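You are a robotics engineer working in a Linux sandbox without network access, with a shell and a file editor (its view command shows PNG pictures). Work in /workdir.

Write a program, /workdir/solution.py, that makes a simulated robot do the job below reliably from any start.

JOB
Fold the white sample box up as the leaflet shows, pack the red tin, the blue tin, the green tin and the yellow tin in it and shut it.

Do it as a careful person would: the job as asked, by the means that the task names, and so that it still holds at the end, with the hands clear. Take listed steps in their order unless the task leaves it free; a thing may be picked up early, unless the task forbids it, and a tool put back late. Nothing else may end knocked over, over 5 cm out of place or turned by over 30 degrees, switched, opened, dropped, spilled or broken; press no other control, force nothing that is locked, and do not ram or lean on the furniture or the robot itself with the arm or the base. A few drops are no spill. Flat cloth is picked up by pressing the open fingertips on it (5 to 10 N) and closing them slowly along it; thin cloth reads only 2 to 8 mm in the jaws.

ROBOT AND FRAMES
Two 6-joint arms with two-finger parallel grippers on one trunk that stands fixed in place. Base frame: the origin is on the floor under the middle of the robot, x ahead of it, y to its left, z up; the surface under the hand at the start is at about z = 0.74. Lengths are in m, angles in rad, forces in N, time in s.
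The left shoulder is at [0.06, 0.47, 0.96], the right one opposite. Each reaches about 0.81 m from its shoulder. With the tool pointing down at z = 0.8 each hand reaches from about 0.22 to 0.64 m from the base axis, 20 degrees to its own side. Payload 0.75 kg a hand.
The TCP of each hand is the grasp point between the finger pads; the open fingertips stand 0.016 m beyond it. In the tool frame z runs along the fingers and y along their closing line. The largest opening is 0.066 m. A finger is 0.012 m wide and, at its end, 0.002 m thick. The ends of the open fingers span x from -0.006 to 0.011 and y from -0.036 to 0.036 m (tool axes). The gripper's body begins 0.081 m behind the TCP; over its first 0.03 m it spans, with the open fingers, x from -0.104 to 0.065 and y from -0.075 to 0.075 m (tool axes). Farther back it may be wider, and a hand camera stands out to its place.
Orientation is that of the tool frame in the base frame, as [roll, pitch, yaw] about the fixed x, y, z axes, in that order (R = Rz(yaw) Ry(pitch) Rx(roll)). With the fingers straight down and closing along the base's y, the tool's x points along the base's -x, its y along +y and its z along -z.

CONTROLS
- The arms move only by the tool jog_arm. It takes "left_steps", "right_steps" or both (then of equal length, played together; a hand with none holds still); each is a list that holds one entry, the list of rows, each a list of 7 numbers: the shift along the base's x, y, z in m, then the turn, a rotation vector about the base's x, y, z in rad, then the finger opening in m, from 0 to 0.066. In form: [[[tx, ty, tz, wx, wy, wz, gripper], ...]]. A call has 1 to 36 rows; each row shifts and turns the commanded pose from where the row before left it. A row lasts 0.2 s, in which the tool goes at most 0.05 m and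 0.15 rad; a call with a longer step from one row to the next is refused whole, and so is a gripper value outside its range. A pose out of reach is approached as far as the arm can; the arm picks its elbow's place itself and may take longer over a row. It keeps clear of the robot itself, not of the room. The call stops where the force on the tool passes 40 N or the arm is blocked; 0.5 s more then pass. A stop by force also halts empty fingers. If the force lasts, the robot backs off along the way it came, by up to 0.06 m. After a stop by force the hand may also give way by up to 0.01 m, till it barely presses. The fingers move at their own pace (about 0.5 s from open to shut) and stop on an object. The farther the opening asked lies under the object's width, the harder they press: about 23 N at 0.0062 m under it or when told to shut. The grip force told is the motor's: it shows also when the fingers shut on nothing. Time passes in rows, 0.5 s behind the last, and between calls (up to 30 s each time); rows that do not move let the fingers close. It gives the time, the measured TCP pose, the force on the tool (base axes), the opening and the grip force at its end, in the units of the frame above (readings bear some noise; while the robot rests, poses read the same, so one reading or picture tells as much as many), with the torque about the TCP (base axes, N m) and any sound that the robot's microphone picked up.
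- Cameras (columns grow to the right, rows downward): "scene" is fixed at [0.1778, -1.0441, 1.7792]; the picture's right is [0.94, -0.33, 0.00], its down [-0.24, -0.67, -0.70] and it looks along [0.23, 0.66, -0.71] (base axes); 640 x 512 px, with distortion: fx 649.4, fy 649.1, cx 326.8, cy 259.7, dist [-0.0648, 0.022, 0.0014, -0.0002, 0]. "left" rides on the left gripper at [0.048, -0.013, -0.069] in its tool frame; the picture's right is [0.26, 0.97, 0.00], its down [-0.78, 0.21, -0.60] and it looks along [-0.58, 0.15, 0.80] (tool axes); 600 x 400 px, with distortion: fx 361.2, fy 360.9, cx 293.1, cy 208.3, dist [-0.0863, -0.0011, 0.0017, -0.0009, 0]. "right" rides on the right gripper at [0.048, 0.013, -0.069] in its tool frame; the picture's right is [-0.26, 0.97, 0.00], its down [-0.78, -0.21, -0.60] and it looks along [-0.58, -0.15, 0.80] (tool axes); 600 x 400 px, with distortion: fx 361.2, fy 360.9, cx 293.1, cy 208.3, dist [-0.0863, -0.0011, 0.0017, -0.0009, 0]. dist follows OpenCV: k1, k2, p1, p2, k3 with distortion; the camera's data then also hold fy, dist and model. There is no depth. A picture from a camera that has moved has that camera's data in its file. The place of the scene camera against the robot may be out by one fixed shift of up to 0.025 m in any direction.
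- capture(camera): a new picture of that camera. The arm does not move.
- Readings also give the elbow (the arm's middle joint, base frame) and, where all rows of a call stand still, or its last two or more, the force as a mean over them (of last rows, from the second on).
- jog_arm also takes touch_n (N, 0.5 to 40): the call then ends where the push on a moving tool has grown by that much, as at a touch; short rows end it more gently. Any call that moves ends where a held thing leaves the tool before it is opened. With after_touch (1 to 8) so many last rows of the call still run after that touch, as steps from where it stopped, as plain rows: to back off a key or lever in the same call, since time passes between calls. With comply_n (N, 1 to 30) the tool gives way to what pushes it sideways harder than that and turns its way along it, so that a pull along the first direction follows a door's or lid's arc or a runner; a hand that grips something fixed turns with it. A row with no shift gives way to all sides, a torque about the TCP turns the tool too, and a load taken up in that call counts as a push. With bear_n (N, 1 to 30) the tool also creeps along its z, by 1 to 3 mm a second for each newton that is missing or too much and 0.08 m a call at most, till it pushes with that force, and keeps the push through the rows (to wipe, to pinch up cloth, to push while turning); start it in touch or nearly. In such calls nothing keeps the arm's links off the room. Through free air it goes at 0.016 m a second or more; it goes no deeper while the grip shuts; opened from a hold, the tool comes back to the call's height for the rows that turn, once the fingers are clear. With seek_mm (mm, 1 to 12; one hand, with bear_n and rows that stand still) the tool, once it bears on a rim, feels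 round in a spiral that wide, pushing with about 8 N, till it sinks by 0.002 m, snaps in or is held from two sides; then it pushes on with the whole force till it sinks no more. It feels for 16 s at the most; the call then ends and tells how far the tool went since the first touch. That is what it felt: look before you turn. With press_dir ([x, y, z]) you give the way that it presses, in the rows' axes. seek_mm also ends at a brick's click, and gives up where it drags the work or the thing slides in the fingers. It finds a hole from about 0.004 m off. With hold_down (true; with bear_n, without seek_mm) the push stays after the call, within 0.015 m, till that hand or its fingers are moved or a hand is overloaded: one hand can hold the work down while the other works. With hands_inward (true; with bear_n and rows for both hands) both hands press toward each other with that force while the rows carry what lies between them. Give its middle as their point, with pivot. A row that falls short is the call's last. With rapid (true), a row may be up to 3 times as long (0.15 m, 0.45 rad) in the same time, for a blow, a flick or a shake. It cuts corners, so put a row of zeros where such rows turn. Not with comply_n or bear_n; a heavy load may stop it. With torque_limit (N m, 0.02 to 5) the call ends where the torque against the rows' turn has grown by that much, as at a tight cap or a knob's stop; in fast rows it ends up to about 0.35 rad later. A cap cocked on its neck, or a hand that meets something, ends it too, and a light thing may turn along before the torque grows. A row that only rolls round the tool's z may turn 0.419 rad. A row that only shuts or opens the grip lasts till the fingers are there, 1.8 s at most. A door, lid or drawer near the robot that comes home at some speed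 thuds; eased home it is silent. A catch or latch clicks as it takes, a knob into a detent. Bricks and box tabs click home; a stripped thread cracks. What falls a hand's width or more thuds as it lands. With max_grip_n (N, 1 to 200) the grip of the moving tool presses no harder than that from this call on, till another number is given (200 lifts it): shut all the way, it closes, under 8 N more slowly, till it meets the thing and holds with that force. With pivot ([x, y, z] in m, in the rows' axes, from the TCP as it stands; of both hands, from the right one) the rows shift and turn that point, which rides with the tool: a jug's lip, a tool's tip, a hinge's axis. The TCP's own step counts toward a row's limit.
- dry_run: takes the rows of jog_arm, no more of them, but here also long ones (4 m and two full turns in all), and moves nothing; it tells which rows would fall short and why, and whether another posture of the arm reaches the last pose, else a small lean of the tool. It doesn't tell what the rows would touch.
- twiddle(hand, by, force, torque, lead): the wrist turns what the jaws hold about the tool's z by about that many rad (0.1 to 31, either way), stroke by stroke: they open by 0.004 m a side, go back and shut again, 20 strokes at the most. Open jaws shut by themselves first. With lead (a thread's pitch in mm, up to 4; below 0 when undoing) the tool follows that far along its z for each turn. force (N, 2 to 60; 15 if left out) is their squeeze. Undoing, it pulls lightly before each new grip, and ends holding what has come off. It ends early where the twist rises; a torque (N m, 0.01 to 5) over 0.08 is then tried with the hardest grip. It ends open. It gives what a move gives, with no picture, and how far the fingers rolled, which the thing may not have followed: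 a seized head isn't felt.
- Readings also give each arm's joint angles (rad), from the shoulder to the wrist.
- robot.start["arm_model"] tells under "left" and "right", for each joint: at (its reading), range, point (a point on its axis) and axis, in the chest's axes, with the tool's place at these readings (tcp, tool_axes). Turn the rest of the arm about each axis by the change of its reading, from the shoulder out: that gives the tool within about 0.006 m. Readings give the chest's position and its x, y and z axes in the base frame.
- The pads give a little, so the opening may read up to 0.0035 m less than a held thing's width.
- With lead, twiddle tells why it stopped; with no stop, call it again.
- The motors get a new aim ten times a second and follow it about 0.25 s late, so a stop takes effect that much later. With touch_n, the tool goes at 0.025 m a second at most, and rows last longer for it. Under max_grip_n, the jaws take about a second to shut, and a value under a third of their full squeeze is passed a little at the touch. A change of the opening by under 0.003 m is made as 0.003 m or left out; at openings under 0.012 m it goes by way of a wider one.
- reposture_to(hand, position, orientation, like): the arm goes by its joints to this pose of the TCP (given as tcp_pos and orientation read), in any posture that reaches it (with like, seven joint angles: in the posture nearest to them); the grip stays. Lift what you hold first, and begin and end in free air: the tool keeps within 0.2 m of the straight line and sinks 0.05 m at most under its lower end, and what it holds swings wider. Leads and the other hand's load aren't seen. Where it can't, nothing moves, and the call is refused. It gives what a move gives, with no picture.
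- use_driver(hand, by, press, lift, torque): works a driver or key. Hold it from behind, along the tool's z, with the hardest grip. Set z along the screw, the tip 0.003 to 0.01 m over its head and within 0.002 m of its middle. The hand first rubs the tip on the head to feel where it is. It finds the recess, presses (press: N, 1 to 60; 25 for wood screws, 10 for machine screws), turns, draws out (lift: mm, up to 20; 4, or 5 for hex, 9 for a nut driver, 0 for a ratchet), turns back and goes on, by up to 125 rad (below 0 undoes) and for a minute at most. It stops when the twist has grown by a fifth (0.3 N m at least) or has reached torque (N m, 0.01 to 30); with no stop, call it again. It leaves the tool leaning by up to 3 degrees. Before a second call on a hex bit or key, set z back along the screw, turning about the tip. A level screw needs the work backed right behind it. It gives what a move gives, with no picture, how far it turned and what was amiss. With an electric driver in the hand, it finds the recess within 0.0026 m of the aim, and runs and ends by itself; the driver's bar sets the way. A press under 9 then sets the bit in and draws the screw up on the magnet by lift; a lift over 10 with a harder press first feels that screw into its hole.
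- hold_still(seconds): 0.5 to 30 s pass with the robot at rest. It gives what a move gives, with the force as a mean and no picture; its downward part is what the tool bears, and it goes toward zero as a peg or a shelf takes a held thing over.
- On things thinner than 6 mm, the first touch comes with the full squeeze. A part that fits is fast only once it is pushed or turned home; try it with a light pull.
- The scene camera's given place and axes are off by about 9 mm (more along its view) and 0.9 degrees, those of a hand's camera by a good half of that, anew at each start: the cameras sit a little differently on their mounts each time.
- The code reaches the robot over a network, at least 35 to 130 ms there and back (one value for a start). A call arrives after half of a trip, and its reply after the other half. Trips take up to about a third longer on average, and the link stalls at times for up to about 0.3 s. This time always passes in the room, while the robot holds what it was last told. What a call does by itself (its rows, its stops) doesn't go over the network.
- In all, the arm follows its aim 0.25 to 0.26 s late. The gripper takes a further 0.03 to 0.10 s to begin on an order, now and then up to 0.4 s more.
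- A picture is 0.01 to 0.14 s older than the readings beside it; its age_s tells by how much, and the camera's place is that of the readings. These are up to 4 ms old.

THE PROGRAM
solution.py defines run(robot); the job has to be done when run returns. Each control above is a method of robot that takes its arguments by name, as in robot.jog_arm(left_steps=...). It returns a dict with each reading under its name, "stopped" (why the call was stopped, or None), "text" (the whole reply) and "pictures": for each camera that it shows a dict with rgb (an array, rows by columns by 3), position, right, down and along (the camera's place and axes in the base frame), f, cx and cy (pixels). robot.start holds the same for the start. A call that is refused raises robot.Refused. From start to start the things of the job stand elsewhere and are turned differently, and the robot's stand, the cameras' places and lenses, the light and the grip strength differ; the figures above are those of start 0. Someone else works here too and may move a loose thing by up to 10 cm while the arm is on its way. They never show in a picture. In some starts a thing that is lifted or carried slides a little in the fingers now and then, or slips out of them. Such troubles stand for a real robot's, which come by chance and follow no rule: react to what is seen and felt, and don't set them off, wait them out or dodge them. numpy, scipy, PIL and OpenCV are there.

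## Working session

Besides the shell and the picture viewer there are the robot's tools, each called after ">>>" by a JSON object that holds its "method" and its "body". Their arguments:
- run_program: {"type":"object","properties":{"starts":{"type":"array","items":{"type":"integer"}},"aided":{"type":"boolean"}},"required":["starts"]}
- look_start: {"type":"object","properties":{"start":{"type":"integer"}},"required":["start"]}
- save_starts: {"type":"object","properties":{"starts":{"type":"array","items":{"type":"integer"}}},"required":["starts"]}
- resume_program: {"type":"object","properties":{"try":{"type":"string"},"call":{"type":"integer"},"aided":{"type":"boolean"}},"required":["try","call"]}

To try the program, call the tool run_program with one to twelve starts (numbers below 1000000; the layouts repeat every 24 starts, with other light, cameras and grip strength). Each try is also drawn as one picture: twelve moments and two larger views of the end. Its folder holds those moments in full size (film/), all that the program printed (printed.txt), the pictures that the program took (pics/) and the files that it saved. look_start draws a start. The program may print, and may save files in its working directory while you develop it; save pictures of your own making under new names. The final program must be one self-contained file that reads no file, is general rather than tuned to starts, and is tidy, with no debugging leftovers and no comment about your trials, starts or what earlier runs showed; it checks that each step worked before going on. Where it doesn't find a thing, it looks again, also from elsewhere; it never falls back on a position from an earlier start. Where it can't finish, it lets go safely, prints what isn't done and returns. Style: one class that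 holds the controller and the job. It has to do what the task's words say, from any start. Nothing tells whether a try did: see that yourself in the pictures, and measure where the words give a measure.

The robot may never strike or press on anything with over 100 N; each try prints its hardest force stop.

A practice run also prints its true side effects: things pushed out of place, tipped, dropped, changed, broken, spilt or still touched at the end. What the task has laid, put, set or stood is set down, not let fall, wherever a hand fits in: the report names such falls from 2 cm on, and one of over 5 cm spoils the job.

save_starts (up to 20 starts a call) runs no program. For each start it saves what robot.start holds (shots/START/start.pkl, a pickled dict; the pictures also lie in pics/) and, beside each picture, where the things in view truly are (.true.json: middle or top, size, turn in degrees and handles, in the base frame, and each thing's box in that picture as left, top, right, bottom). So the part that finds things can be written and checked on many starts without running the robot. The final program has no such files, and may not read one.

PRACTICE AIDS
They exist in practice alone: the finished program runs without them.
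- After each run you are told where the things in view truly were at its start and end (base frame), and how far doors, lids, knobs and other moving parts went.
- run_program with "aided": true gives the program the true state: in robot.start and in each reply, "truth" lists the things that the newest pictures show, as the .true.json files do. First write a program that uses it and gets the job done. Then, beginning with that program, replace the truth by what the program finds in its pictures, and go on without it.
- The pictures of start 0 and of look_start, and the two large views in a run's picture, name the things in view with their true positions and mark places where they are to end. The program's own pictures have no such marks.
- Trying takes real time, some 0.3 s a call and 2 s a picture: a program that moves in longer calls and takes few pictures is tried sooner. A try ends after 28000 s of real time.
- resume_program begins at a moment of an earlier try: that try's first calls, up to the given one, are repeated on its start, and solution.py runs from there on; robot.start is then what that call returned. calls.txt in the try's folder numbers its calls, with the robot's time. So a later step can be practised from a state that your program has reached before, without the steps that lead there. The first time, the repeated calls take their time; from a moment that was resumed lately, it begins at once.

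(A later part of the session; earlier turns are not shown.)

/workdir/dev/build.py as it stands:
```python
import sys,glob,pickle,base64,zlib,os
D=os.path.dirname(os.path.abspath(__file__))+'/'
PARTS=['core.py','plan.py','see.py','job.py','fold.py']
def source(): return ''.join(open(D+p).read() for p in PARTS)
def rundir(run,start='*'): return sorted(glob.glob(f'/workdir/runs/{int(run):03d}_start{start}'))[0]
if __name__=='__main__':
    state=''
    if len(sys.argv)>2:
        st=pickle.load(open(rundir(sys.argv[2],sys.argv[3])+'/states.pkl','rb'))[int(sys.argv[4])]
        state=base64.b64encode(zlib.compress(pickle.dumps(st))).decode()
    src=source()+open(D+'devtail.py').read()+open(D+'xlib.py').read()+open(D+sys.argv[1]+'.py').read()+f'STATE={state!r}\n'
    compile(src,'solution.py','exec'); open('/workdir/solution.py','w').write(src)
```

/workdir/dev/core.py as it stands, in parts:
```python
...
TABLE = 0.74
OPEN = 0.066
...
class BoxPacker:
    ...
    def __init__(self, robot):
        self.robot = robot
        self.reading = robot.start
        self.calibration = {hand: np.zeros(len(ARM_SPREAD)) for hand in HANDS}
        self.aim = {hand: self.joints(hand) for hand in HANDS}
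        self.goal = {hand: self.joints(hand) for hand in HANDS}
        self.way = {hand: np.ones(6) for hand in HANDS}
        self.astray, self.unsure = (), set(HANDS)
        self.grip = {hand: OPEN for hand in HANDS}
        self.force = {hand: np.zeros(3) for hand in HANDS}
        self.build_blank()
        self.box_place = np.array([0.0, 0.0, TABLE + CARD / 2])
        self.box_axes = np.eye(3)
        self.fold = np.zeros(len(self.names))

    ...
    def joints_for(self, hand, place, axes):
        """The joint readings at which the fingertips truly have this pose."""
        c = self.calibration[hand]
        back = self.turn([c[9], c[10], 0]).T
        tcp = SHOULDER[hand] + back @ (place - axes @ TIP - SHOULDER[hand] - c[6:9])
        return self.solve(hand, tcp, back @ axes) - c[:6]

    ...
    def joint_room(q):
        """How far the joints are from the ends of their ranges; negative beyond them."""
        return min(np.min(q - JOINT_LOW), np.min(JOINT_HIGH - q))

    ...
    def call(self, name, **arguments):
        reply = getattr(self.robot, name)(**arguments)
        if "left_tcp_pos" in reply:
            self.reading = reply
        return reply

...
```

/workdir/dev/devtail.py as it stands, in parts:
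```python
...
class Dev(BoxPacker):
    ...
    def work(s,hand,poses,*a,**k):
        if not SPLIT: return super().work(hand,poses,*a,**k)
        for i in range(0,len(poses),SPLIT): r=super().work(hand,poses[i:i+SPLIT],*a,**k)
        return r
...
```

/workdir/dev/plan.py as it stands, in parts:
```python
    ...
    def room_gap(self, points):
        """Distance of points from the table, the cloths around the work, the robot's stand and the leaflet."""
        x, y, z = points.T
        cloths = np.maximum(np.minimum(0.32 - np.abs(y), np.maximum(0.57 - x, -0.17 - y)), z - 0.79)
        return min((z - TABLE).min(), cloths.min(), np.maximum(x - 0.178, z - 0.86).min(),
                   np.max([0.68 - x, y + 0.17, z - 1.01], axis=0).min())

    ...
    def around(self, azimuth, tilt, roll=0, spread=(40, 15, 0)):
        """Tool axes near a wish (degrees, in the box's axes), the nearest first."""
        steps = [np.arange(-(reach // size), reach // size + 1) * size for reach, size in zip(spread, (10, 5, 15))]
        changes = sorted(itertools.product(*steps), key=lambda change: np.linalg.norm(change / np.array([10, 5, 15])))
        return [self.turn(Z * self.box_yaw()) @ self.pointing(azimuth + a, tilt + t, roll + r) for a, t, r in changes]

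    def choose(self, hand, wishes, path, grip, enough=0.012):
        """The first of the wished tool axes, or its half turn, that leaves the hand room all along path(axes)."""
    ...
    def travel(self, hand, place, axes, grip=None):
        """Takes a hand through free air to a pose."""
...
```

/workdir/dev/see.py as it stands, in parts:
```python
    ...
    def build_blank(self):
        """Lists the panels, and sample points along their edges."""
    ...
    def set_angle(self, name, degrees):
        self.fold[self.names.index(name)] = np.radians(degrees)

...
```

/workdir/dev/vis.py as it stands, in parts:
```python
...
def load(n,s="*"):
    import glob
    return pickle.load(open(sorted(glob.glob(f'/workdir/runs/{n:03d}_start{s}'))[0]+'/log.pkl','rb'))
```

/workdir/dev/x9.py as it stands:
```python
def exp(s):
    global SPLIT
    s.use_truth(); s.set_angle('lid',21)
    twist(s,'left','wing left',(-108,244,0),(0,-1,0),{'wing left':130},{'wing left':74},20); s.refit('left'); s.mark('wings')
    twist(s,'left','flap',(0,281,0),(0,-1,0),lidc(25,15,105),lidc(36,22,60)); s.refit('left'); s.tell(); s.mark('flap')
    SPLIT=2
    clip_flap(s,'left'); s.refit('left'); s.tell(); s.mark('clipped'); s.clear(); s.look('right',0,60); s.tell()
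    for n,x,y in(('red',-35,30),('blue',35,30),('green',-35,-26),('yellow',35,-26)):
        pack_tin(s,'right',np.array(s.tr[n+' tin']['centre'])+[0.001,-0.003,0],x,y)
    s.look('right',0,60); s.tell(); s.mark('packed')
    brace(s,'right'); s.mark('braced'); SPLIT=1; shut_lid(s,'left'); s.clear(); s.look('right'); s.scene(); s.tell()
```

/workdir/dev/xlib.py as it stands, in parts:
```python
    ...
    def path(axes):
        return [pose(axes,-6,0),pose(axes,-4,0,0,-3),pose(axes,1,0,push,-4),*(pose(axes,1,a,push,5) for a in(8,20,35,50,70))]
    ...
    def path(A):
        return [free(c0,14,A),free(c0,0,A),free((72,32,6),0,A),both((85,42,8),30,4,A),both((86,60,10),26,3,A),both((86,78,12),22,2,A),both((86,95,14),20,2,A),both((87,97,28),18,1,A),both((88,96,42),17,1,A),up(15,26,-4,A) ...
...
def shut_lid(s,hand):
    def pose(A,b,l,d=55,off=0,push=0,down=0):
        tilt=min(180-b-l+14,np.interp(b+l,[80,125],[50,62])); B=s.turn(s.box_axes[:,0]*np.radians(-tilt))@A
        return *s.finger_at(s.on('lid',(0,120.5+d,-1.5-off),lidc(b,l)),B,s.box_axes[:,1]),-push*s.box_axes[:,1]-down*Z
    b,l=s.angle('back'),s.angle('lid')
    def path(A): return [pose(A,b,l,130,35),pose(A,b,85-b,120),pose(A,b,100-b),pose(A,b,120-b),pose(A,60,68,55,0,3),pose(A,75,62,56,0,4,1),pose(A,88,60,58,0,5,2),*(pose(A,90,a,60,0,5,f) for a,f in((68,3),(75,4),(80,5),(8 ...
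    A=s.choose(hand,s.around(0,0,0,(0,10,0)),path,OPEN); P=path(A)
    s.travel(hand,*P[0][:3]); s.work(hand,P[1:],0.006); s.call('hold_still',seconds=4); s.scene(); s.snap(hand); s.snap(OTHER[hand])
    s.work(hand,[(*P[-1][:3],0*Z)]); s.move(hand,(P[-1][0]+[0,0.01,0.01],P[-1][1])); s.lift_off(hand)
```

```bash
cd /workdir && cat dev/devtail.py dev/fake.py dev/lab.py dev/show.py dev/n.sh; ls runs | tail -8; cat shots/7/pics/*scene*.true.json | head -c 3000
```

```text
import pickle, copy, time, traceback, base64, zlib
np.set_printoptions(suppress=True, linewidth=200, precision=4)
def rd(v,n=0): 
    a=np.round(np.asarray(v,float),n); return (a.astype(int) if n==0 else a).tolist()
SPLIT=0; HALT=True
NOSTATE=('robot','log','states','names','parents','creases','outlines','carries','edge_point','edge_out','edge_panel','edge_crease','card_point','card_panel','notes')
TN={'left side':'side left','right side':'side right','left front ear':'front ear left','right front ear':'front ear right','left back ear':'back ear left','right back ear':'back ear right','front wall':'front','wall top':'rim','inner wall':'inner','back wall':'back','lid':'lid','left lid wing':'wing left','right lid wing':'wing right','tuck flap':'flap','lid flap':'flap'}
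SHORT={'side left':'sL','side right':'sR','front ear left':'feL','front ear right':'feR','back ear left':'beL','back ear right':'beR','wing left':'wL','wing right':'wR'}
class Dev(BoxPacker):
    def __init__(s,robot):
        s.log={}; s.states={}; s.n=0; s.notes=[]; s.tr={}
        if STATE:
            st=pickle.loads(zlib.decompress(base64.b64decode(STATE)))
            class R: start=st['reading']
            super().__init__(R); s.robot=robot; s.__dict__.update(st)
            if 'left_tcp_pos' in robot.start:
                d=max(np.abs(np.array(robot.start[h+'_tcp_pos'])-s.reading[h+'_tcp_pos']).max() for h in HANDS)
                if d>0.0005: print('resume differs',d)
                s.reading=robot.start
        else: super().__init__(robot)
        s.log[s.n]=('start',{},dict(robot.start)); s.eat(robot.start)
    def eat(s,r):
        for t in r.get('truth',[]): s.tr[t['name'].replace('white sample box ','')]=dict(t,n=s.n)
    def keep(s):
        st={k:v for k,v in s.__dict__.items() if k not in NOSTATE}
        st['reading']={k:v for k,v in s.reading.items() if k not in('pictures','arm_model','text')}
        s.states[s.n]=copy.deepcopy(st)
    def mark(s,name):
        s.keep(); print(f'== {name} @{s.n} t={s.reading["time_s"]:.0f}')
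    def note(s,*a): s.notes.append(f'{s.n}: '+' '.join(map(str,a)))
    def call(s,name,**k):
        r=super().call(name,**k); s.n+=1; s.log[s.n]=(name,k,dict(r)); s.eat(r); s.keep()
        if name!='capture': s.note(*[f"{h[0]}{rd(s.inbox(s.tip(h)[0]))} e{rd((s.tip(h)[0]-s.tip(h,s.goal[h])[0])@s.box_axes*1000)} g{r[h+'_grip_width']*1000:.0f} F{np.linalg.norm(r[h+'_wrist_force']):.0f}" for h in HANDS if h+'_steps' in k],s.truth(),'<'+[f.name for f in traceback.extract_stack() if f.name not in('call','drive','move','press','play')][-1])
        for key in r:
            if 'reach' in key: print(s.n,key,r[key])
        if r['stopped']:
            print(s.n,'STOP',r['stopped'][:110])
            if HALT and 'held thing' not in r['stopped']: raise SystemError('stop')
        for key in r:
            if 'sound' in key or 'heard' in key: print(s.n,key,r[key])
        return r
    def near(s,h,places,az,tilt,roll,grip=0,need=0.008):
        W=s.box_axes@s.pointing(az,tilt,roll); card=s.card_points(); C=[]
        for a in range(az-60,az+61,10):
            for t in range(tilt-30,tilt+31,5):
                for r in range(-180,180,10):
                    A=s.box_axes@s.pointing(a,t,r); M=W.T@A
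                    C.append((-(M[2,2]+abs(M[0,0]+M[1,1])+1e-3*M[0,0]),a,t,r,A))
        for c,a,t,r,A in sorted(C,key=lambda c:c[0]):
            if all(s.ease(h,p,A,grip,card)>need for p in places):
                if (a,t,r)!=(az,tilt,roll): print('  use',h,a,t,r)
                return A
        raise Unfinished('no orientation')
    def refit(s,hand,*a,**k):
        if getattr(s,'cheat',True): s.snap(hand); s.use_truth()
        else: super().refit(hand,*a,**k)
    def work(s,hand,poses,*a,**k):
        if not SPLIT: return super().work(hand,poses,*a,**k)
        for i in range(0,len(poses),SPLIT): r=super().work(hand,poses[i:i+SPLIT],*a,**k)
        return r
    def choose(s,hand,wishes,path,grip,*a,**k):
        try: return super().choose(hand,wishes,path,grip,*a,**k)
        except Unfinished:
            o=OTHER[hand]
            for A in(wishes[0],wishes[0]*[-1,-1,1]):
                T=[]
                for p in path(A):
                    q=s.joints_for(hand,*p[:2]); T.append([*np.degrees(np.minimum(q-JOINT_LOW,JOINT_HIGH-q)),1000*s.room_gap(s.hand_points(p[:2],grip)[1]),1000*s.hand_distance(s.card_points(),p[:2],grip)[1],1000*s.arm_gap({hand:q,o:s.joints(o)},{hand:grip,o:s.grip[o]})])
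                print('  why (joints, room, card, arm):',rd(np.min(T,0)),'at',rd(np.argmin(T,0)))
            raise
    def scene(s): s.call('capture',camera='scene')
    def inbox(s,p): return (p-s.box_place)@s.box_axes*1000+[0,0,1.5]
    def truth(s):
        b=s.tr.get('white sample box')
        if not b: return ''
        return f"box {rd(np.array(b['centre'])*1000)} y{b['yaw']:.0f} t{b['tilt']:.0f} "+' '.join(f"{SHORT.get(TN.get(k,k),TN.get(k,k))}{'' if t['n']==s.n else '?'}={t['now']:.0f}" for k,t in s.tr.items() if 'now' in t and abs(t['now'])>=1)
    def tell(s,name='',*hands):
        print(s.n,name,*[f"{h[0]}{rd(s.inbox(s.tip(h)[0]),1)} e{rd((s.tip(h)[0]-s.tip(h,s.goal[h])[0])@s.box_axes*1000,1)}" for h in hands],s.truth())
    def use_truth(s):
        for k,t in s.tr.items():
            if k in TN: s.set_angle(TN[k],t['now'])
        p,y=s.true_pose(); d,dy,c=getattr(s,'gauge',(np.array([.0028,-.0023,0]),-0.006,np.array([.433,.072,0])))
        s.box_place=c+s.turn(Z*dy)@(p-c)+d; s.box_place[2]=TABLE+CARD/2; s.box_axes=s.turn(Z*(y+dy))
    def true_pose(s):
        b=s.tr['white sample box']; P=[(np.zeros(3),b['centre'])]+[(s.creases[s.names.index(TN[k])][0],t['pivot']) for k,t in s.tr.items() if k in('left side','right side','front wall','back wall') and t['n']==b['n']]
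        a,w=np.array(P).transpose(1,0,2); a0,w0=a-a.mean(0),w-w.mean(0); y0=np.radians(b['yaw'])
        y=np.arctan2((a0[:,0]*w0[:,1]-a0[:,1]*w0[:,0]).sum()+0.003*np.sin(y0),(a0*w0)[:,:2].sum()+0.003*np.cos(y0))
        return w.mean(0)-s.turn(Z*y)@a.mean(0),y
    def sight_blank(s,v):
        r=super().sight_blank(v); s.note('sight',r,len(v.get('marks',[[]])[0])); return r
    def calibrate(s,views):
        r=super().calibrate(views); s.note('calib',rd(r,2))
        if s.tr: p,y=s.true_pose(); s.gauge=(s.box_place-p,s.box_yaw()-y,p); s.note('gauge',s.gauge)
        for h in HANDS: s.note(h,rd(np.degrees(s.calibration[h][:6]),1),rd(s.calibration[h][6:]*1000,1))
        return r
    def save(s):
        pickle.dump(s.log,open('log.pkl','wb')); pickle.dump(s.states,open('states.pkl','wb')); open('notes.txt','w').write('\n'.join(s.notes)+'\n')
def run(robot):
    s=Dev(robot)
    try: exp(s)
    except Exception: print('\n'.join(l for l in traceback.format_exc().split('\n') if not l.startswith('    '))[-500:])
    finally: s.mark('end'); s.save()
"""dry test of an experiment with an ideal robot (no pictures)"""
import sys,pickle,numpy as np
from scipy.spatial.transform import Rotation as Ro
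G={}; exec(compile(open('/workdir/solution.py').read(),'/workdir/solution.py','exec'),G)
class Fake:
    class Refused(Exception): pass
    def __init__(s): s.start={} if G['STATE'] else pickle.load(open('/workdir/shots/%s/start.pkl'%(sys.argv[1:] or ['7'])[0],'rb')); s.t=0
    def reply(s):
        r={'stopped':None,'text':'','time_s':s.t}
        for h in G['HANDS']:
            _,_,p,A,_=s.d.links(h,s.d.goal[h]); r[h+'_tcp_pos']=p; r[h+'_orientation']=Ro.from_matrix(A).as_euler('xyz'); r[h+'_grip_width']=s.d.grip[h]; r[h+'_joint angles']=[0]*7
            r[h+'_mean force']=r[h+'_wrist_torque']=r[h+'_wrist_force']=[0,0,0]
            if s.d.joint_room(s.d.goal[h])<0: print('   !! joint room',h,s.d.goal[h])
            g=s.d.room_gap(s.d.hand_points(s.d.tip(h,s.d.goal[h]),0)[1])
            if g<0.003: print('   !! room',h,round(g,4),s.d.n,G['rd'](s.d.inbox(s.d.tip(h,s.d.goal[h])[0])))
        gap=s.d.arm_gap(s.d.goal,s.d.grip)
        if gap<0.004: print('   !! arm gap',round(gap,3))
        return r
    def jog_arm(s,**k): s.t+=0.6+0.2*len((k.get('left_steps') or k.get('right_steps'))[0]); return s.reply()
    def reposture_to(s,**k): return s.reply()
    def dry_run(s,**k): return {'text':''}
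    def hold_still(s,**k): return s.reply()
    def capture(s,camera): return {'stopped':None,'pictures':PICS}
PICS=pickle.load(open('/workdir/shots/7/start.pkl','rb'))['pictures']
f=Fake(); d=G['Dev'](f); f.d=d
if not G['STATE']:
    def sight(v): d.box_place=np.array([.433,.072,.7415]); return True
    G['Dev'].sight_blank=lambda s,v:sight(v); G['Dev'].calibrate=lambda s,v:[1]
G['Dev'].refit=lambda *a,**k:None
if G['STATE'] and d.tr and getattr(d,'cheat',True): d.use_truth()
G['Dev'].use_truth=lambda *a,**k:None
G['exp'](d)
import sys,pickle,numpy as np,cv2
sys.path.insert(0,'/workdir/dev')
import build
from vis import mosaic
STATE=''
exec(compile(build.source()+open(build.D+'devtail.py').read(),'/workdir/solution.py','exec'))
def getlog(run,start='*'): return pickle.load(open(build.rundir(run,start)+'/log.pkl','rb'))
def getstates(run,start='*'): return pickle.load(open(build.rundir(run,start)+'/states.pkl','rb'))
def getdev(run,n,start='*'):
    st=getstates(run,start)[n]
    class R: start=st['reading']
    s=Dev(R); s.__dict__.update(st); return s
def pics(run,start='*',lo=0,hi=9999,cams=None):
    out=[]
    for n,(name,k,r) in getlog(run,start).items():
        if name=='capture' and lo<=n<=hi and (not cams or k['camera'][0] in cams):
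            im=r['pictures'][k['camera']]['rgb'].copy(); cv2.putText(im,f"{n} {k['camera']}",(5,20),0,0.7,(255,0,0),2); out.append(im)
    return out
import sys; sys.path.insert(0,'/workdir/dev')
from lab import *
a=sys.argv[1:]
run,_,st=a[0].partition('_')
P=pics(run,st or '*',int(a[1]) if len(a)>1 else 0,int(a[2]) if len(a)>2 else 9999,a[3] if len(a)>3 else None)
n=int(a[4]) if len(a)>4 else 3
mosaic(P,min(n,len(P)),'/workdir/v/a.png',float(a[5]) if len(a)>5 else 1)
#!/bin/bash
# notes of the last run, without travel lines and unchanged noise
cat $(ls -d /workdir/runs/* | tail -1)/notes.txt | grep -v '<travel' | sed -E "s/ (${1:-zz})\??=-?[0-9]+//g"
034_start7
035_start7
036_start7
037_start7
038_start7
039_start7
040_start7
041_start7
{"time_s": 0.0, "things": [{"name": "white sample box", "centre": [0.433, 0.072, 0.741], "size": [0.183, 0.163, 0.003], "yaw": 1.0, "tilt": 0, "foot_top_z": [0.74, 0.743], "box": [224, 251, 290, 304]}, {"name": "red tin", "centre": [0.402, -0.24, 0.754], "size": [0.048, 0.048, 0.017], "yaw": -100.0, "tilt": 0, "foot_top_z": [0.746, 0.763], "box": [328, 320, 348, 337]}, {"name": "white sample box inside", "top": [0.433, 0.074, 0.743], "size": [0.156, 0.126], "yaw": 1.0}, {"name": "blue tin", "centre": [0.479, -0.237, 0.754], "size": [0.048, 0.048, 0.017], "yaw": -91.0, "tilt": 0, "foot_top_z": [0.746, 0.763], "box": [349, 305, 367, 322]}, {"name": "green tin", "centre": [0.557, -0.234, 0.754], "size": [0.048, 0.048, 0.017], "yaw": -82.0, "tilt": 0, "foot_top_z": [0.746, 0.763], "box": [367, 292, 385, 307]}, {"name": "yellow tin", "centre": [0.635, -0.231, 0.754], "size": [0.048, 0.048, 0.017], "yaw": -73.0, "tilt": 0, "foot_top_z": [0.746, 0.763], "box": [386, 278, 403, 293]}, {"name": "white sample box left side", "centre": [0.321, 0.07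, 0.741], "moves": "turns", "axis": [-0.02, 1.0, 0.0], "pivot": [0.341, 0.07, 0.741], "now": 0.0, "shut_open": [90.0, 0.0], "box": [214, 279, 262, 310]}, {"name": "tin carrier", "centre": [0.518, -0.235, 0.743], "size": [0.07, 0.31, 0.006], "yaw": -88.0, "tilt": 0, "foot_top_z": [0.74, 0.746], "box": [318, 277, 412, 346]}, {"name": "green cloth", "centre": [0.51, -0.414, 0.758], "corners": [[0.501, -0.579, 0.741], [0.591, -0.515, 0.742], [0.6, -0.346, 0.741], [0.44, -0.322, 0.741]], "top_z": 0.797, "own_corners": [[0.488, -0.306, 0.741], [0.493, -0.423, 0.745], [0.501, -0.579, 0.741], [0.6, -0.346, 0.741]], "lies_open": 0.38, "box": [372, 314, 472, 379]}, {"name": "white sample box left front ear", "centre": [0.324, -0.032, 0.741], "handles": [[0.333, -0.05, 0.741]], "moves": "turns", "axis": [-1.0, -0.02, 0.0], "pivot": [0.323, -0.008, 0.741], "now": -0.0, "shut_open": [90.0, 0.0], "box": [252, 303, 274, 317]}, {"name": "white sample box left back ear", "centre": [0.32, 0.17, 0.741], "handles": [[0.327, 0.187, 0.741]], "moves": "turns", "axis": [1.0, 0.02, 0.0], "pivot": [0.319, 0.148, 0.741], "now": 0.0, "shut_open": [90.0, 0.0], "box": [207, 273, 224, 285]}, {"name": "white sample box front wall", "centre": [0.435, -0.029, 0.741], "moves": "turns", "axis": [-1.0, -0.02, 0.0], "pivot": [0.435, -0.009, 0.741], "now": -0.0, "shut_open": [90.0, 0.0], "box": [263, 276, 320, 310]}, {"name": "white sample box wall top", "centre": [0.436, -0.052, 0.741], "moves": "turns", "axis": [-1.0, -0.02, 0.0], "pivot": [0.435, -0.048, 0.741], "now": -0.0, "shut_open": [90.0, 0.0], "box": [274, 279, 320, 310]}, {"name": "white sample box back wall", "centre": [0.43, 0.174, 0.741], "moves": "turns", "axis": [1.0, 0.02, 0.0], "pivot": [0.431, 0.154, 0.741], "now": -0.0, "shut_open": [90.0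, 0.0], "box": [216, 246, 271, 279]}, {"name": "white sample box inner wall", "centre": [0.436, -0.074, 0.741], "handles": [[0.436, -0.085, 0.741]],
```

```bash
cd /workdir && cat > /tmp/q.py <<'E'
import json,glob
for s in range(24):
    T={}
    for f in glob.glob(f'shots/{s}/pics/*.true.json'):
        for t in json.load(open(f))['things']: T[t['name']]=t
    print(s,[ (k,T[k].get('centre'),T[k].get('size'),T[k].get('yaw')) for k in T if 'leaf' in k or 'carrier' in k], [T[k]['centre'][:2] for k in T if k.endswith(' tin')])
E
python3 /tmp/q.py
```

```text
0 [('tin carrier', [0.46, -0.237, 0.743], [0.07, 0.31, 0.006], -89.0), ('leaflet', [0.753, -0.414, 0.873], [0.42, 0.193, 0.265], -89.0)] [[0.343, -0.239], [0.421, -0.238], [0.499, -0.237], [0.577, -0.236]]
1 [] [[0.554, -0.224], [0.478, -0.244], [0.403, -0.264], [0.328, -0.284]]
2 [('tin carrier', [0.436, -0.264, 0.743], [0.07, 0.31, 0.006], -89.0)] [[0.319, -0.265], [0.397, -0.264], [0.475, -0.263], [0.553, -0.262]]
3 [('tin carrier', [0.484, -0.242, 0.743], [0.07, 0.31, 0.006], -90.0)] [[0.367, -0.243], [0.445, -0.242], [0.523, -0.242], [0.601, -0.241]]
4 [('tin carrier', [0.434, -0.238, 0.743], [0.07, 0.31, 0.006], -87.0), ('leaflet', [0.733, -0.335, 0.873], [0.42, 0.193, 0.265], -96.0)] [[0.317, -0.244], [0.395, -0.24], [0.473, -0.236], [0.551, -0.232]]
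5 [('tin carrier', [0.433, -0.251, 0.743], [0.07, 0.31, 0.006], 79.0)] [[0.548, -0.272], [0.471, -0.258], [0.394, -0.244]]
6 [('tin carrier', [0.483, -0.251, 0.743], [0.07, 0.31, 0.006], -97.0)] [[0.367, -0.236], [0.445, -0.246], [0.522, -0.256], [0.599, -0.266]]
7 [('tin carrier', [0.518, -0.235, 0.743], [0.07, 0.31, 0.006], -88.0)] [[0.402, -0.24], [0.479, -0.237], [0.557, -0.234], [0.635, -0.231]]
8 [] [[0.358, -0.271], [0.436, -0.266], [0.514, -0.261], [0.592, -0.256]]
9 [] [[0.429, -0.239], [0.507, -0.24], [0.585, -0.241], [0.663, -0.242]]
10 [('tin carrier', [0.455, -0.285, 0.743], [0.07, 0.31, 0.006], -84.0)] [[0.339, -0.298], [0.417, -0.29], [0.494, -0.281], [0.572, -0.272]]
11 [('tin carrier', [0.454, -0.256, 0.743], [0.07, 0.31, 0.006], 96.0)] [[0.57, -0.244], [0.492, -0.252], [0.415, -0.26], [0.337, -0.268]]
12 [] [[0.348, -0.279], [0.425, -0.267], [0.502, -0.255], [0.579, -0.244]]
13 [('tin carrier', [0.517, -0.259, 0.743], [0.07, 0.31, 0.006], 81.0)] [[0.633, -0.277], [0.556, -0.265], [0.478, -0.253], [0.401, -0.241]]
14 [] [[0.36, -0.218], [0.438, -0.226], [0.515, -0.235], [0.593, -0.243]]
15 [('tin carrier', [0.424, -0.248, 0.743], [0.07, 0.31, 0.006], -85.0)] [[0.307, -0.259], [0.385, -0.252], [0.462, -0.245], [0.54, -0.238]]
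16 [('tin carrier', [0.418, -0.251, 0.743], [0.07, 0.31, 0.006], -88.0)] [[0.302, -0.256], [0.38, -0.253], [0.457, -0.25], [0.535, -0.247]]
17 [] [[0.389, -0.212], [0.467, -0.217], [0.545, -0.221], [0.623, -0.226]]
18 [('tin carrier', [0.481, -0.274, 0.743], [0.07, 0.31, 0.006], 100.0)] [[0.596, -0.253], [0.519, -0.267], [0.442, -0.28], [0.365, -0.294]]
19 [('tin carrier', [0.52, -0.223, 0.743], [0.07, 0.31, 0.006], -93.0)] [[0.403, -0.217], [0.481, -0.221], [0.558, -0.225], [0.636, -0.229]]
20 [] [[0.296, -0.266], [0.374, -0.258], [0.452, -0.25], [0.529, -0.242]]
21 [('tin carrier', [0.473, -0.26, 0.743], [0.07, 0.31, 0.006], -101.0)] [[0.358, -0.239], [0.434, -0.253], [0.511, -0.268], [0.588, -0.282]]
22 [('tin carrier', [0.412, -0.255, 0.743], [0.07, 0.31, 0.006], -96.0)] [[0.296, -0.242], [0.373, -0.25], [0.451, -0.259], [0.528, -0.267]]
23 [('tin carrier', [0.452, -0.252, 0.743], [0.07, 0.31, 0.006], 96.0)] [[0.568, -0.239], [0.49, -0.248], [0.413, -0.257], [0.335, -0.265]]
```

View /workdir/start0/pics/000_scene.png

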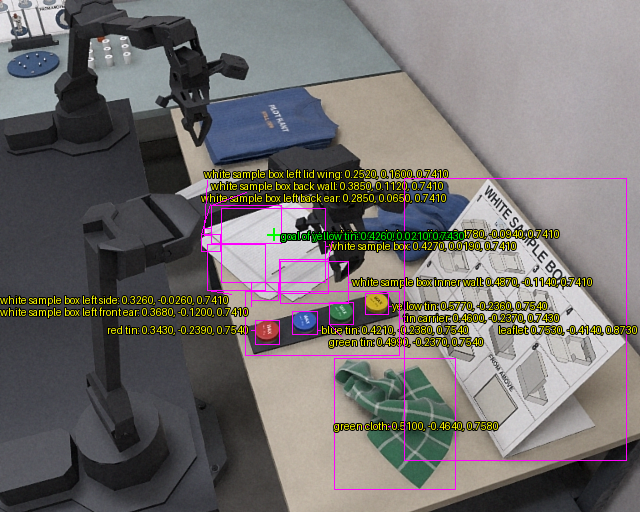

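```bash
cd /workdir && python3 - <<'E'
p='dev/plan.py'; s=open(p).read()
s=s.replace("np.max([0.68 - x, y + 0.17, z - 1.01], axis=0).min())","np.max([0.82 * (self.leaflet_foot - x + 0.7 * (z - TABLE)), y + 0.12, z - 1.01], axis=0).min())")
open(p,'w').write(s)
p='dev/core.py'; s=open(p).read()
s=s.replace("        self.build_blank()\n","        self.leaflet_foot = 0.6\n        self.build_blank()\n")
open(p,'w').write(s)
p='dev/x9.py'; s=open(p).read()
s=s.replace("s.set_angle('lid',21)","s.set_angle('lid',21); s.leaflet_foot=.71")
open(p,'w').write(s)
E
python3 dev/build.py x9 41 7 300 && python3 dev/fake.py 2>&1 | grep -e why -e Unf -e '!!' -e Error -e ==
```

```text
== wings @308 t=17
== flap @316 t=33
== clipped @327 t=54
== packed @364 t=139
== braced @367 t=146
  why (joints, room, card, arm): [128, 27, 53, 65, 23, 115, 24, -29, 58] at [11, 11, 0, 4, 7, 3, 3, 6, 11]
  why (joints, room, card, arm): [127, 28, 51, 64, 22, -3, 24, -29, 58] at [11, 11, 0, 4, 7, 7, 3, 6, 11]
    raise Unfinished(f"the {hand} hand has no room for its work")
Unfinished: the left hand has no room for its work
```

```bash
cd /workdir && python3 - <<'E'
p='dev/xlib.py'; s=open(p).read()
s=s.replace("""    A=s.choose(hand,s.around(0,0,0,(0,10,0)),path,OPEN); P=path(A)
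    s.travel(hand,*P[0][:3]); s.work(hand,P[1:],0.006); s.call('hold_still',seconds=4)""","""    A=s.choose(hand,s.around(0,0,0,(0,10,0)),lambda A:path(A)[:1],OPEN)
    A=max((A,A*[-1,-1,1]),key=lambda A:min(s.joint_room(s.joints_for(hand,*p[:2])) for p in path(A))); P=path(A)
    s.travel(hand,*P[0][:3]); s.work(hand,P[1:],0.006); s.call('hold_still',seconds=4)""")
open(p,'w').write(s)
E
python3 dev/build.py x9 41 7 300 && python3 dev/fake.py 2>&1 | grep -e why -e Unf -e '!!' -e Error -e ==
```

```text
== wings @308 t=17
== flap @316 t=33
== clipped @327 t=54
== packed @364 t=139
== braced @367 t=146
```

>>> {"method": "resume_program", "body": {"try": "041_start7", "call": 300, "aided": true}}

```text
start 7: the program ran to its end; ended at 922 s after 84 calls; force stops 1, the hardest at 41 N; side effects: sample box front is still touched; sample box lid is still touched; wax tin was dropped, not set down; blue tin was let fall 6 cm into its place; picture: runs/042_start7/film.png
truly, at the start (base frame, m): white sample box middle [0.433, 0.072, 0.741], turned 1.0 degrees; red tin middle [0.402, -0.24, 0.754], turned -100.0 degrees; white sample box inside top [0.433, 0.074, 0.743], turned 1.0 degrees; blue tin middle [0.479, -0.237, 0.754], turned -91.0 degrees; green tin middle [0.557, -0.234, 0.754], turned -82.0 degrees; yellow tin middle [0.635, -0.231, 0.754], turned -73.0 degrees; white sample box left side middle [0.321, 0.07, 0.741], turned to 0.0 degrees (shut 90.0, open 0.0); tin carrier middle [0.518, -0.235, 0.743], turned -88.0 degrees; green cloth middle [0.51, -0.414, 0.758], its own corners [[0.488, -0.306, 0.741], [0.493, -0.423, 0.745], [0.501, -0.579, 0.741], [0.6, -0.346, 0.741]], 38% lying open; white sample box left front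 ear middle [0.324, -0.032, 0.741], turned to -0.0 degrees (shut 90.0, open 0.0); white sample box left back ear middle [0.32, 0.17, 0.741], turned to 0.0 degrees (shut 90.0, open 0.0); white sample box front wall middle [0.435, -0.029, 0.741], turned to -0.0 degrees (shut 90.0, open 0.0); white sample box wall top middle [0.436, -0.052, 0.741], turned to -0.0 degrees (shut 90.0, open 0.0); white sample box back wall middle [0.43, 0.174, 0.741], turned to -0.0 degrees (shut 90.0, open 0.0); white sample box inner wall middle [0.436, -0.074, 0.741], turned to -0.0 degrees (shut 90.0, open 0.0); white sample box right side middle [0.544, 0.075, 0.741], turned to 0.0 degrees (shut 90.0, open 0.0)
truly, at the end (base frame, m): white sample box middle [0.421, -0.005, 0.741], turned -3.0 degrees; red tin middle [0.384, 0.025, 0.752], turned -46.0 degrees; white sample box inside top [0.421, -0.003, 0.743], turned -3.0 degrees; blue tin middle [0.496, -0.173, 0.748], turned -74.0 degrees; green tin middle [0.383, -0.032, 0.751], turned -19.0 degrees; yellow tin middle [0.458, -0.036, 0.751], turned -12.0 degrees; white sample box wall top middle [0.417, -0.083, 0.781], turned to 82.4 degrees (shut 90.0, open 0.0); white sample box front wall middle [0.417, -0.086, 0.761], turned to 90.0 degrees (shut 90.0, open 0.0); white sample box inner wall middle [0.417, -0.079, 0.762], turned to 96.4 degrees (shut 90.0, open 0.0); white sample box back wall middle [0.425, 0.077, 0.761], turned to 90.5 degrees (shut 90.0, open 0.0); white sample box lid middle [0.422, 0.021, 0.833], turned to 45.8 degrees (shut 90.0, open 0.0); white sample box right back ear middle [0.494, 0.07, 0.761], turned to 89.9 degrees (shut 90.0, open 0.0); white sample box lid flap middle [0.419, -0.045, 0.876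], turned to 86.3 degrees (shut 90.0, open 0.0); white sample box right lid wing middle [0.515, 0.005, 0.826], turned to 63.5 degrees (shut 90.0, open 0.0); white sample box left lid wing middle [0.328, 0.015, 0.826], turned to 63.8 degrees (shut 90.0, open 0.0); white sample box right side middle [0.513, -0.009, 0.761], turned to 88.3 degrees (shut 90.0, open 0.0)
truly, parts that move: white sample box left side turns from 90 (shut) to 0 (open) degrees: 0 at the start, 0 to 90.1 on the way, 89.6 at the end; white sample box left front ear turns from 90 (shut) to 0 (open) degrees: -0 at the start, -0 to -0 on the way, -0 at the end; white sample box left back ear turns from 90 (shut) to 0 (open) degrees: 0 at the start, 0 to 90 on the way, 89.9 at the end; white sample box front wall turns from 90 (shut) to 0 (open) degrees: -0 at the start, -0 to 90.7 on the way, 90 at the end; white sample box wall top turns from 90 (shut) to 0 (open) degrees: -0 at the start, -0 to 82.4 on the way, 82.4 at the end; white sample box back wall turns from 90 (shut) to 0 (open) degrees: -0 at the start, -0 to 90.6 on the way, 90.5 at the end; white sample box inner wall turns from 90 (shut) to 0 (open) degrees: -0 at the start, -0 to 96.4 on the way, 96.4 at the end; white sample box right side turns from 90 (shut) to 0 (open) degrees: 0 at the start, 0 to 90.1 on the way, 88.3 at the end
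== wings @309 t=759
318  box [404, 6, 741] y0 t0 sL=90 feL?=90 beL=84 front=89 rim=82 back=33 inner=96 sR=90 wL?=72 flap=57 lid=27 wR?=73 beR=84 feR?=90
== flap @318 t=781
330  box [404, 6, 741] y0 t0 sL=90 feL?=90 beL=84 front=89 rim=82 back=35 inner=96 sR=90 wL?=72 flap=86 lid=29 wR?=73 beR=85 feR?=90
== clipped @330 t=806
335  box [404, 5, 741] y0 t0 sL=90 feL?=90 beL=84 front=89 rim=82 back=35 inner=96 sR?=90 wL=72 flap=86 lid=28 wR=73 beR?=85 feR?=90
348 STOP stopped in row 5 (right hand): the held thing left the tool; the commanded pose is now the measured one
372  box [404, 5, 741] y0 t0 sL=90 feL?=90 beL=84 front=89 rim=82 back=35 inner=96 sR=90 wL=72 flap=86 lid=28 wR?=73 beR?=85 feR?=90
== packed @372 t=898
== braced @375 t=905
384 STOP stopped in row 2 (left hand): the force on the tool passed its limit at 41 N (the readings are from after the 
Traceback (most recent call last):
  File "solution.py", line 1030, in run
  File "solution.py", line 1184, in exp
  File "solution.py", line 1172, in shut_lid
  File "solution.py", line 989, in work
  File "solution.py", line 833, in work
  File "solution.py", line 200, in drive
  File "solution.py", line 213, in play
  File "solution.py", line 968, in call
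SystemError: stop

== end @384 t=922
```

```bash
cd /workdir && dev/n.sh 'sL|sR|feL|feR|beL|beR|front|rim|inner' | cut -c1-170; python3 dev/show.py 42 300 400 lrs 3 0.8
```

```text
302: l[-109, 161, 140] e[-1, 0, -1] g50 F6 box [404, 6, 741] y0 t0 back=44 flap=-1 lid?=29 wR?=73 <twist
304: l[-74, 147, 146] e[0, 0, -1] g2 F12 r[-1, 13, 4] e[0, 4, 2] g0 F23 box [404, 6, 741] y0 t0 back=44 wL=127 flap=-11 lid=20 wR?=73 <work
305: box [404, 6, 741] y0 t0 back=45 wL=128 flap=-11 lid=20 wR?=73 <twist
307: l[-94, 144, 148] e[-1, 0, -2] g30 F13 r[-1, 13, 4] e[0, 4, 2] g0 F22 box [404, 6, 741] y0 t0 back=45 wL=72 flap=-1 lid?=20 wR?=73 <work
308: l[-97, 154, 191] e[-1, 0, -2] g30 F8 box [404, 6, 741] y0 t0 back=45 wL=72 flap=-1 lid?=20 wR?=73 <twist
311: l[-2, 178, 174] e[-2, 0, 0] g50 F6 box [404, 6, 741] y0 t0 back=45 wL?=72 flap=-1 lid=18 wR?=73 <twist
313: l[-2, 224, 123] e[-2, 0, 3] g2 F20 r[-1, 13, 4] e[0, 4, 2] g0 F21 box [404, 6, 741] y0 t0 back=20 wL?=72 flap=101 lid=23 wR?=73 <work
314: box [404, 6, 741] y0 t0 back=20 wL?=72 flap=101 lid=23 wR?=73 <twist
316: l[-2, 188, 160] e[-2, 0, 0] g30 F15 r[-1, 13, 4] e[0, 4, 2] g0 F22 box [404, 6, 741] y0 t0 back=33 wL?=72 flap=57 lid=27 wR?=73 <work
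317: l[-1, 168, 201] e[-1, 1, 0] g30 F21 box [404, 6, 741] y0 t0 back=33 wL?=72 flap=57 lid?=27 wR?=73 <twist
321: l[0, 132, 177] e[0, -1, 2] g29 F6 r[-1, 13, 4] e[0, 4, 2] g0 F23 box [404, 6, 741] y0 t0 back=38 wL?=72 flap=64 lid=42 wR?=73 <work
322: l[-1, 129, 173] e[-1, -1, 4] g29 F4 r[-1, 13, 4] e[0, 4, 2] g0 F22 box [404, 6, 741] y0 t0 back=34 wL?=72 flap=77 lid=48 wR?=73 <work
323: l[-1, 127, 165] e[-1, -2, 4] g24 F13 r[-1, 13, 4] e[0, 4, 2] g0 F21 box [404, 6, 741] y0 t0 back=23 wL?=72 flap=91 lid=60 wR?=73 <work
324: l[-1, 128, 158] e[-1, -2, 4] g20 F14 r[-1, 13, 4] e[0, 4, 2] g0 F22 box [404, 6, 741] y0 t0 back=16 wL?=72 flap=103 lid=68 wR?=73 <work
325: l[0, 133, 155] e[0, -1, 4] g9 F15 r[-1, 13, 4] e[0, 4, 2] g0 F22 box [404, 6, 741] y0 t0 back=15 wL?=72 flap=144 lid=69 wR?=73 <work
326: box [404, 6, 741] y0 t0 back=24 wL?=72 flap=163 lid=59 wR?=73 <clip_flap
329: l[-1, 145, 187] e[-1, -1, -2] g50 F8 box [404, 6, 741] y0 t0 back=35 wL?=72 flap=86 lid=29 wR?=73 <clip_flap
332: r[-3, 10, 70] e[-2, 0, -2] g0 F9 box [404, 5, 741] y0 t0 back=35 wL=72 flap?=86 lid=28 wR?=73 <lift_off
337: r[-2, -247, 12] e[1, 0, 2] g66 F8 box [404, 5, 741] y0 t0 back?=35 wL=72 flap=86 lid=28 wR?=73 <come_down
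338: r[-3, -246, 12] e[0, 0, 1] g46 F7 box [404, 5, 741] y0 t0 back?=35 wL=72 flap=86 lid=28 wR?=73 <pack_tin
339: r[-4, -247, 69] e[-1, -1, -2] g46 F10 box [404, 5, 741] y0 t0 back?=35 wL=72 flap=86 lid=28 wR?=73 <lift_off
341: r[-36, 31, 10] e[-1, 1, 2] g46 F5 box [404, 5, 741] y0 t0 back=35 wL=72 flap?=86 lid=28 wR?=73 <come_down
342: r[-36, 31, 10] e[-1, 1, 2] g56 F4 box [404, 5, 741] y0 t0 back=35 wL=72 flap?=86 lid=28 wR?=73 <pack_tin
343: r[-37, 30, 67] e[-2, 0, 0] g56 F8 box [404, 5, 741] y0 t0 back=35 wL=72 flap?=86 lid=28 wR?=73 <lift_off
345: r[75, -245, 13] e[1, -1, 2] g66 F7 box [404, 5, 741] y0 t0 back?=35 wL=72 flap=86 lid=28 wR?=73 <come_down
346: r[74, -244, 12] e[1, -1, 2] g46 F8 box [404, 5, 741] y0 t0 back?=35 wL=72 flap=86 lid=28 wR?=73 <pack_tin
347: r[73, -244, 69] e[-1, -1, -1] g46 F9 box [404, 5, 741] y0 t0 back?=35 wL=72 flap=86 lid=28 wR?=73 <lift_off
349: box [404, 5, 741] y0 t0 back=35 wL?=72 flap=86 lid?=28 wR=73 <take_over
350: box [404, 5, 741] y0 t0 back=35 wL?=72 flap=86 lid?=28 wR=73 <take_over
352: r[35, 31, 10] e[0, 1, 2] g40 F8 box [404, 5, 741] y0 t0 back=35 wL?=72 flap?=86 lid=28 wR=73 <come_down
353: r[35, 32, 10] e[0, 2, 3] g56 F11 box [404, 5, 741] y0 t0 back=35 wL?=72 flap?=86 lid=28 wR=73 <pack_tin
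354: r[35, 30, 65] e[0, 0, -2] g56 F9 box [404, 5, 741] y0 t0 back=35 wL?=72 flap?=86 lid=28 wR=73 <lift_off
356: r[153, -240, 12] e[2, 0, 1] g66 F8 box [404, 5, 741] y0 t0 back?=35 wL=72 flap=86 lid=28 wR?=73 <come_down
357: r[154, -241, 12] e[2, -1, 1] g46 F9 box [404, 5, 741] y0 t0 back?=35 wL=72 flap=86 lid=28 wR?=73 <pack_tin
358: r[152, -242, 69] e[1, -2, -2] g46 F8 box [404, 5, 741] y0 t0 back?=35 wL=72 flap=86 lid=28 wR?=73 <lift_off
360: r[-35, -25, 10] e[0, 1, 2] g46 F8 box [404, 5, 741] y0 t0 back=35 wL=72 flap?=86 lid=28 wR?=73 <come_down
361: r[-35, -25, 10] e[0, 1, 2] g56 F2 box [404, 5, 741] y0 t0 back=35 wL=72 flap?=86 lid=28 wR?=73 <pack_tin
362: r[-36, -27, 66] e[-1, -1, -1] g56 F9 box [404, 5, 741] y0 t0 back=35 wL=72 flap?=86 lid=28 wR?=73 <lift_off
364: r[229, -238, 11] e[0, -1, 0] g66 F10 box [404, 5, 741] y0 t0 back?=35 wL=72 flap=86 lid?=28 wR?=73 <come_down
365: r[229, -238, 11] e[0, -1, 0] g46 F30 box [404, 5, 741] y0 t0 back?=35 wL=72 flap=86 lid?=28 wR?=73 <pack_tin
366: r[230, -238, 69] e[0, -1, -2] g45 F9 box [404, 5, 741] y0 t0 back?=35 wL=72 flap=86 lid?=28 wR?=73 <lift_off
368: r[36, -24, 13] e[1, 2, 6] g45 F9 box [404, 5, 741] y0 t0 back=35 wL?=72 flap?=86 lid=28 wR=73 <come_down
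369: r[37, -24, 14] e[2, 2, 6] g56 F12 box [404, 5, 741] y0 t0 back=35 wL?=72 flap?=86 lid=28 wR=73 <pack_tin
370: r[35, -26, 67] e[0, 0, 0] g56 F9 box [404, 5, 741] y0 t0 back=35 wL?=72 flap?=86 lid=28 wR=73 <lift_off
374: r[0, -102, 26] e[0, 0, 2] g0 F13 box [404, 5, 741] y0 t0 back=35 wL?=72 flap=86 lid?=28 wR?=73 <come_down
375: r[0, -88, 25] e[0, -1, 1] g0 F15 box [404, 6, 741] y0 t0 back=35 wL?=72 flap?=86 lid=28 wR?=73 <brace
377: l[0, 146, 119] e[0, 0, 1] g66 F12 r[1, -87, 25] e[1, 0, 1] g0 F10 box [404, 7, 741] y1 t0 back=48 wL=72 flap=86 lid=36 wR=73 <work
378: l[0, 124, 53] e[0, 0, 2] g66 F12 r[2, -86, 25] e[2, 1, 1] g0 F8 box [404, 8, 741] y1 t0 back=55 wL=72 flap?=86 lid=40 wR=73 <work
379: l[1, 104, 45] e[1, 0, 2] g66 F12 r[2, -86, 25] e[2, 1, 1] g0 F8 box [404, 8, 741] y1 t0 back=67 wL=72 flap?=86 lid=44 wR=73 <work
380: l[-1, 81, 53] e[-1, -2, 3] g66 F13 r[1, -86, 25] e[1, 1, 1] g0 F15 box [404, 8, 742] y1 t0 back=77 wL=72 flap?=86 lid=47 wR=73 <work
381: l[-1, 69, 50] e[-1, -1, -1] g66 F10 r[1, -86, 25] e[1, 1, 1] g0 F13 box [404, 8, 741] y1 t0 back=87 wL=72 flap=86 lid=48 wR=73 <work
382: l[9, 64, 54] e[9, 7, 5] g65 F18 r[6, -92, 23] e[6, -5, -1] g0 F16 box [413, 1, 741] y-2 t0 back=89 wL=71 flap=86 lid=48 wR=72 <work
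383: l[16, 62, 58] e[16, 9, 13] g65 F36 r[9, -97, 21] e[9, -10, -3] g0 F21 box [419, -4, 741] y-2 t0 back=90 wL=68 flap=86 lid=47 wR=68 <work
384: l[18, 61, 60] e[18, 8, 18] g66 F6 r[10, -99, 21] e[10, -12, -3] g0 F5 box [421, -5, 741] y-3 t0 back=90 wL=64 flap=86 lid=46 wR=64 <work
```

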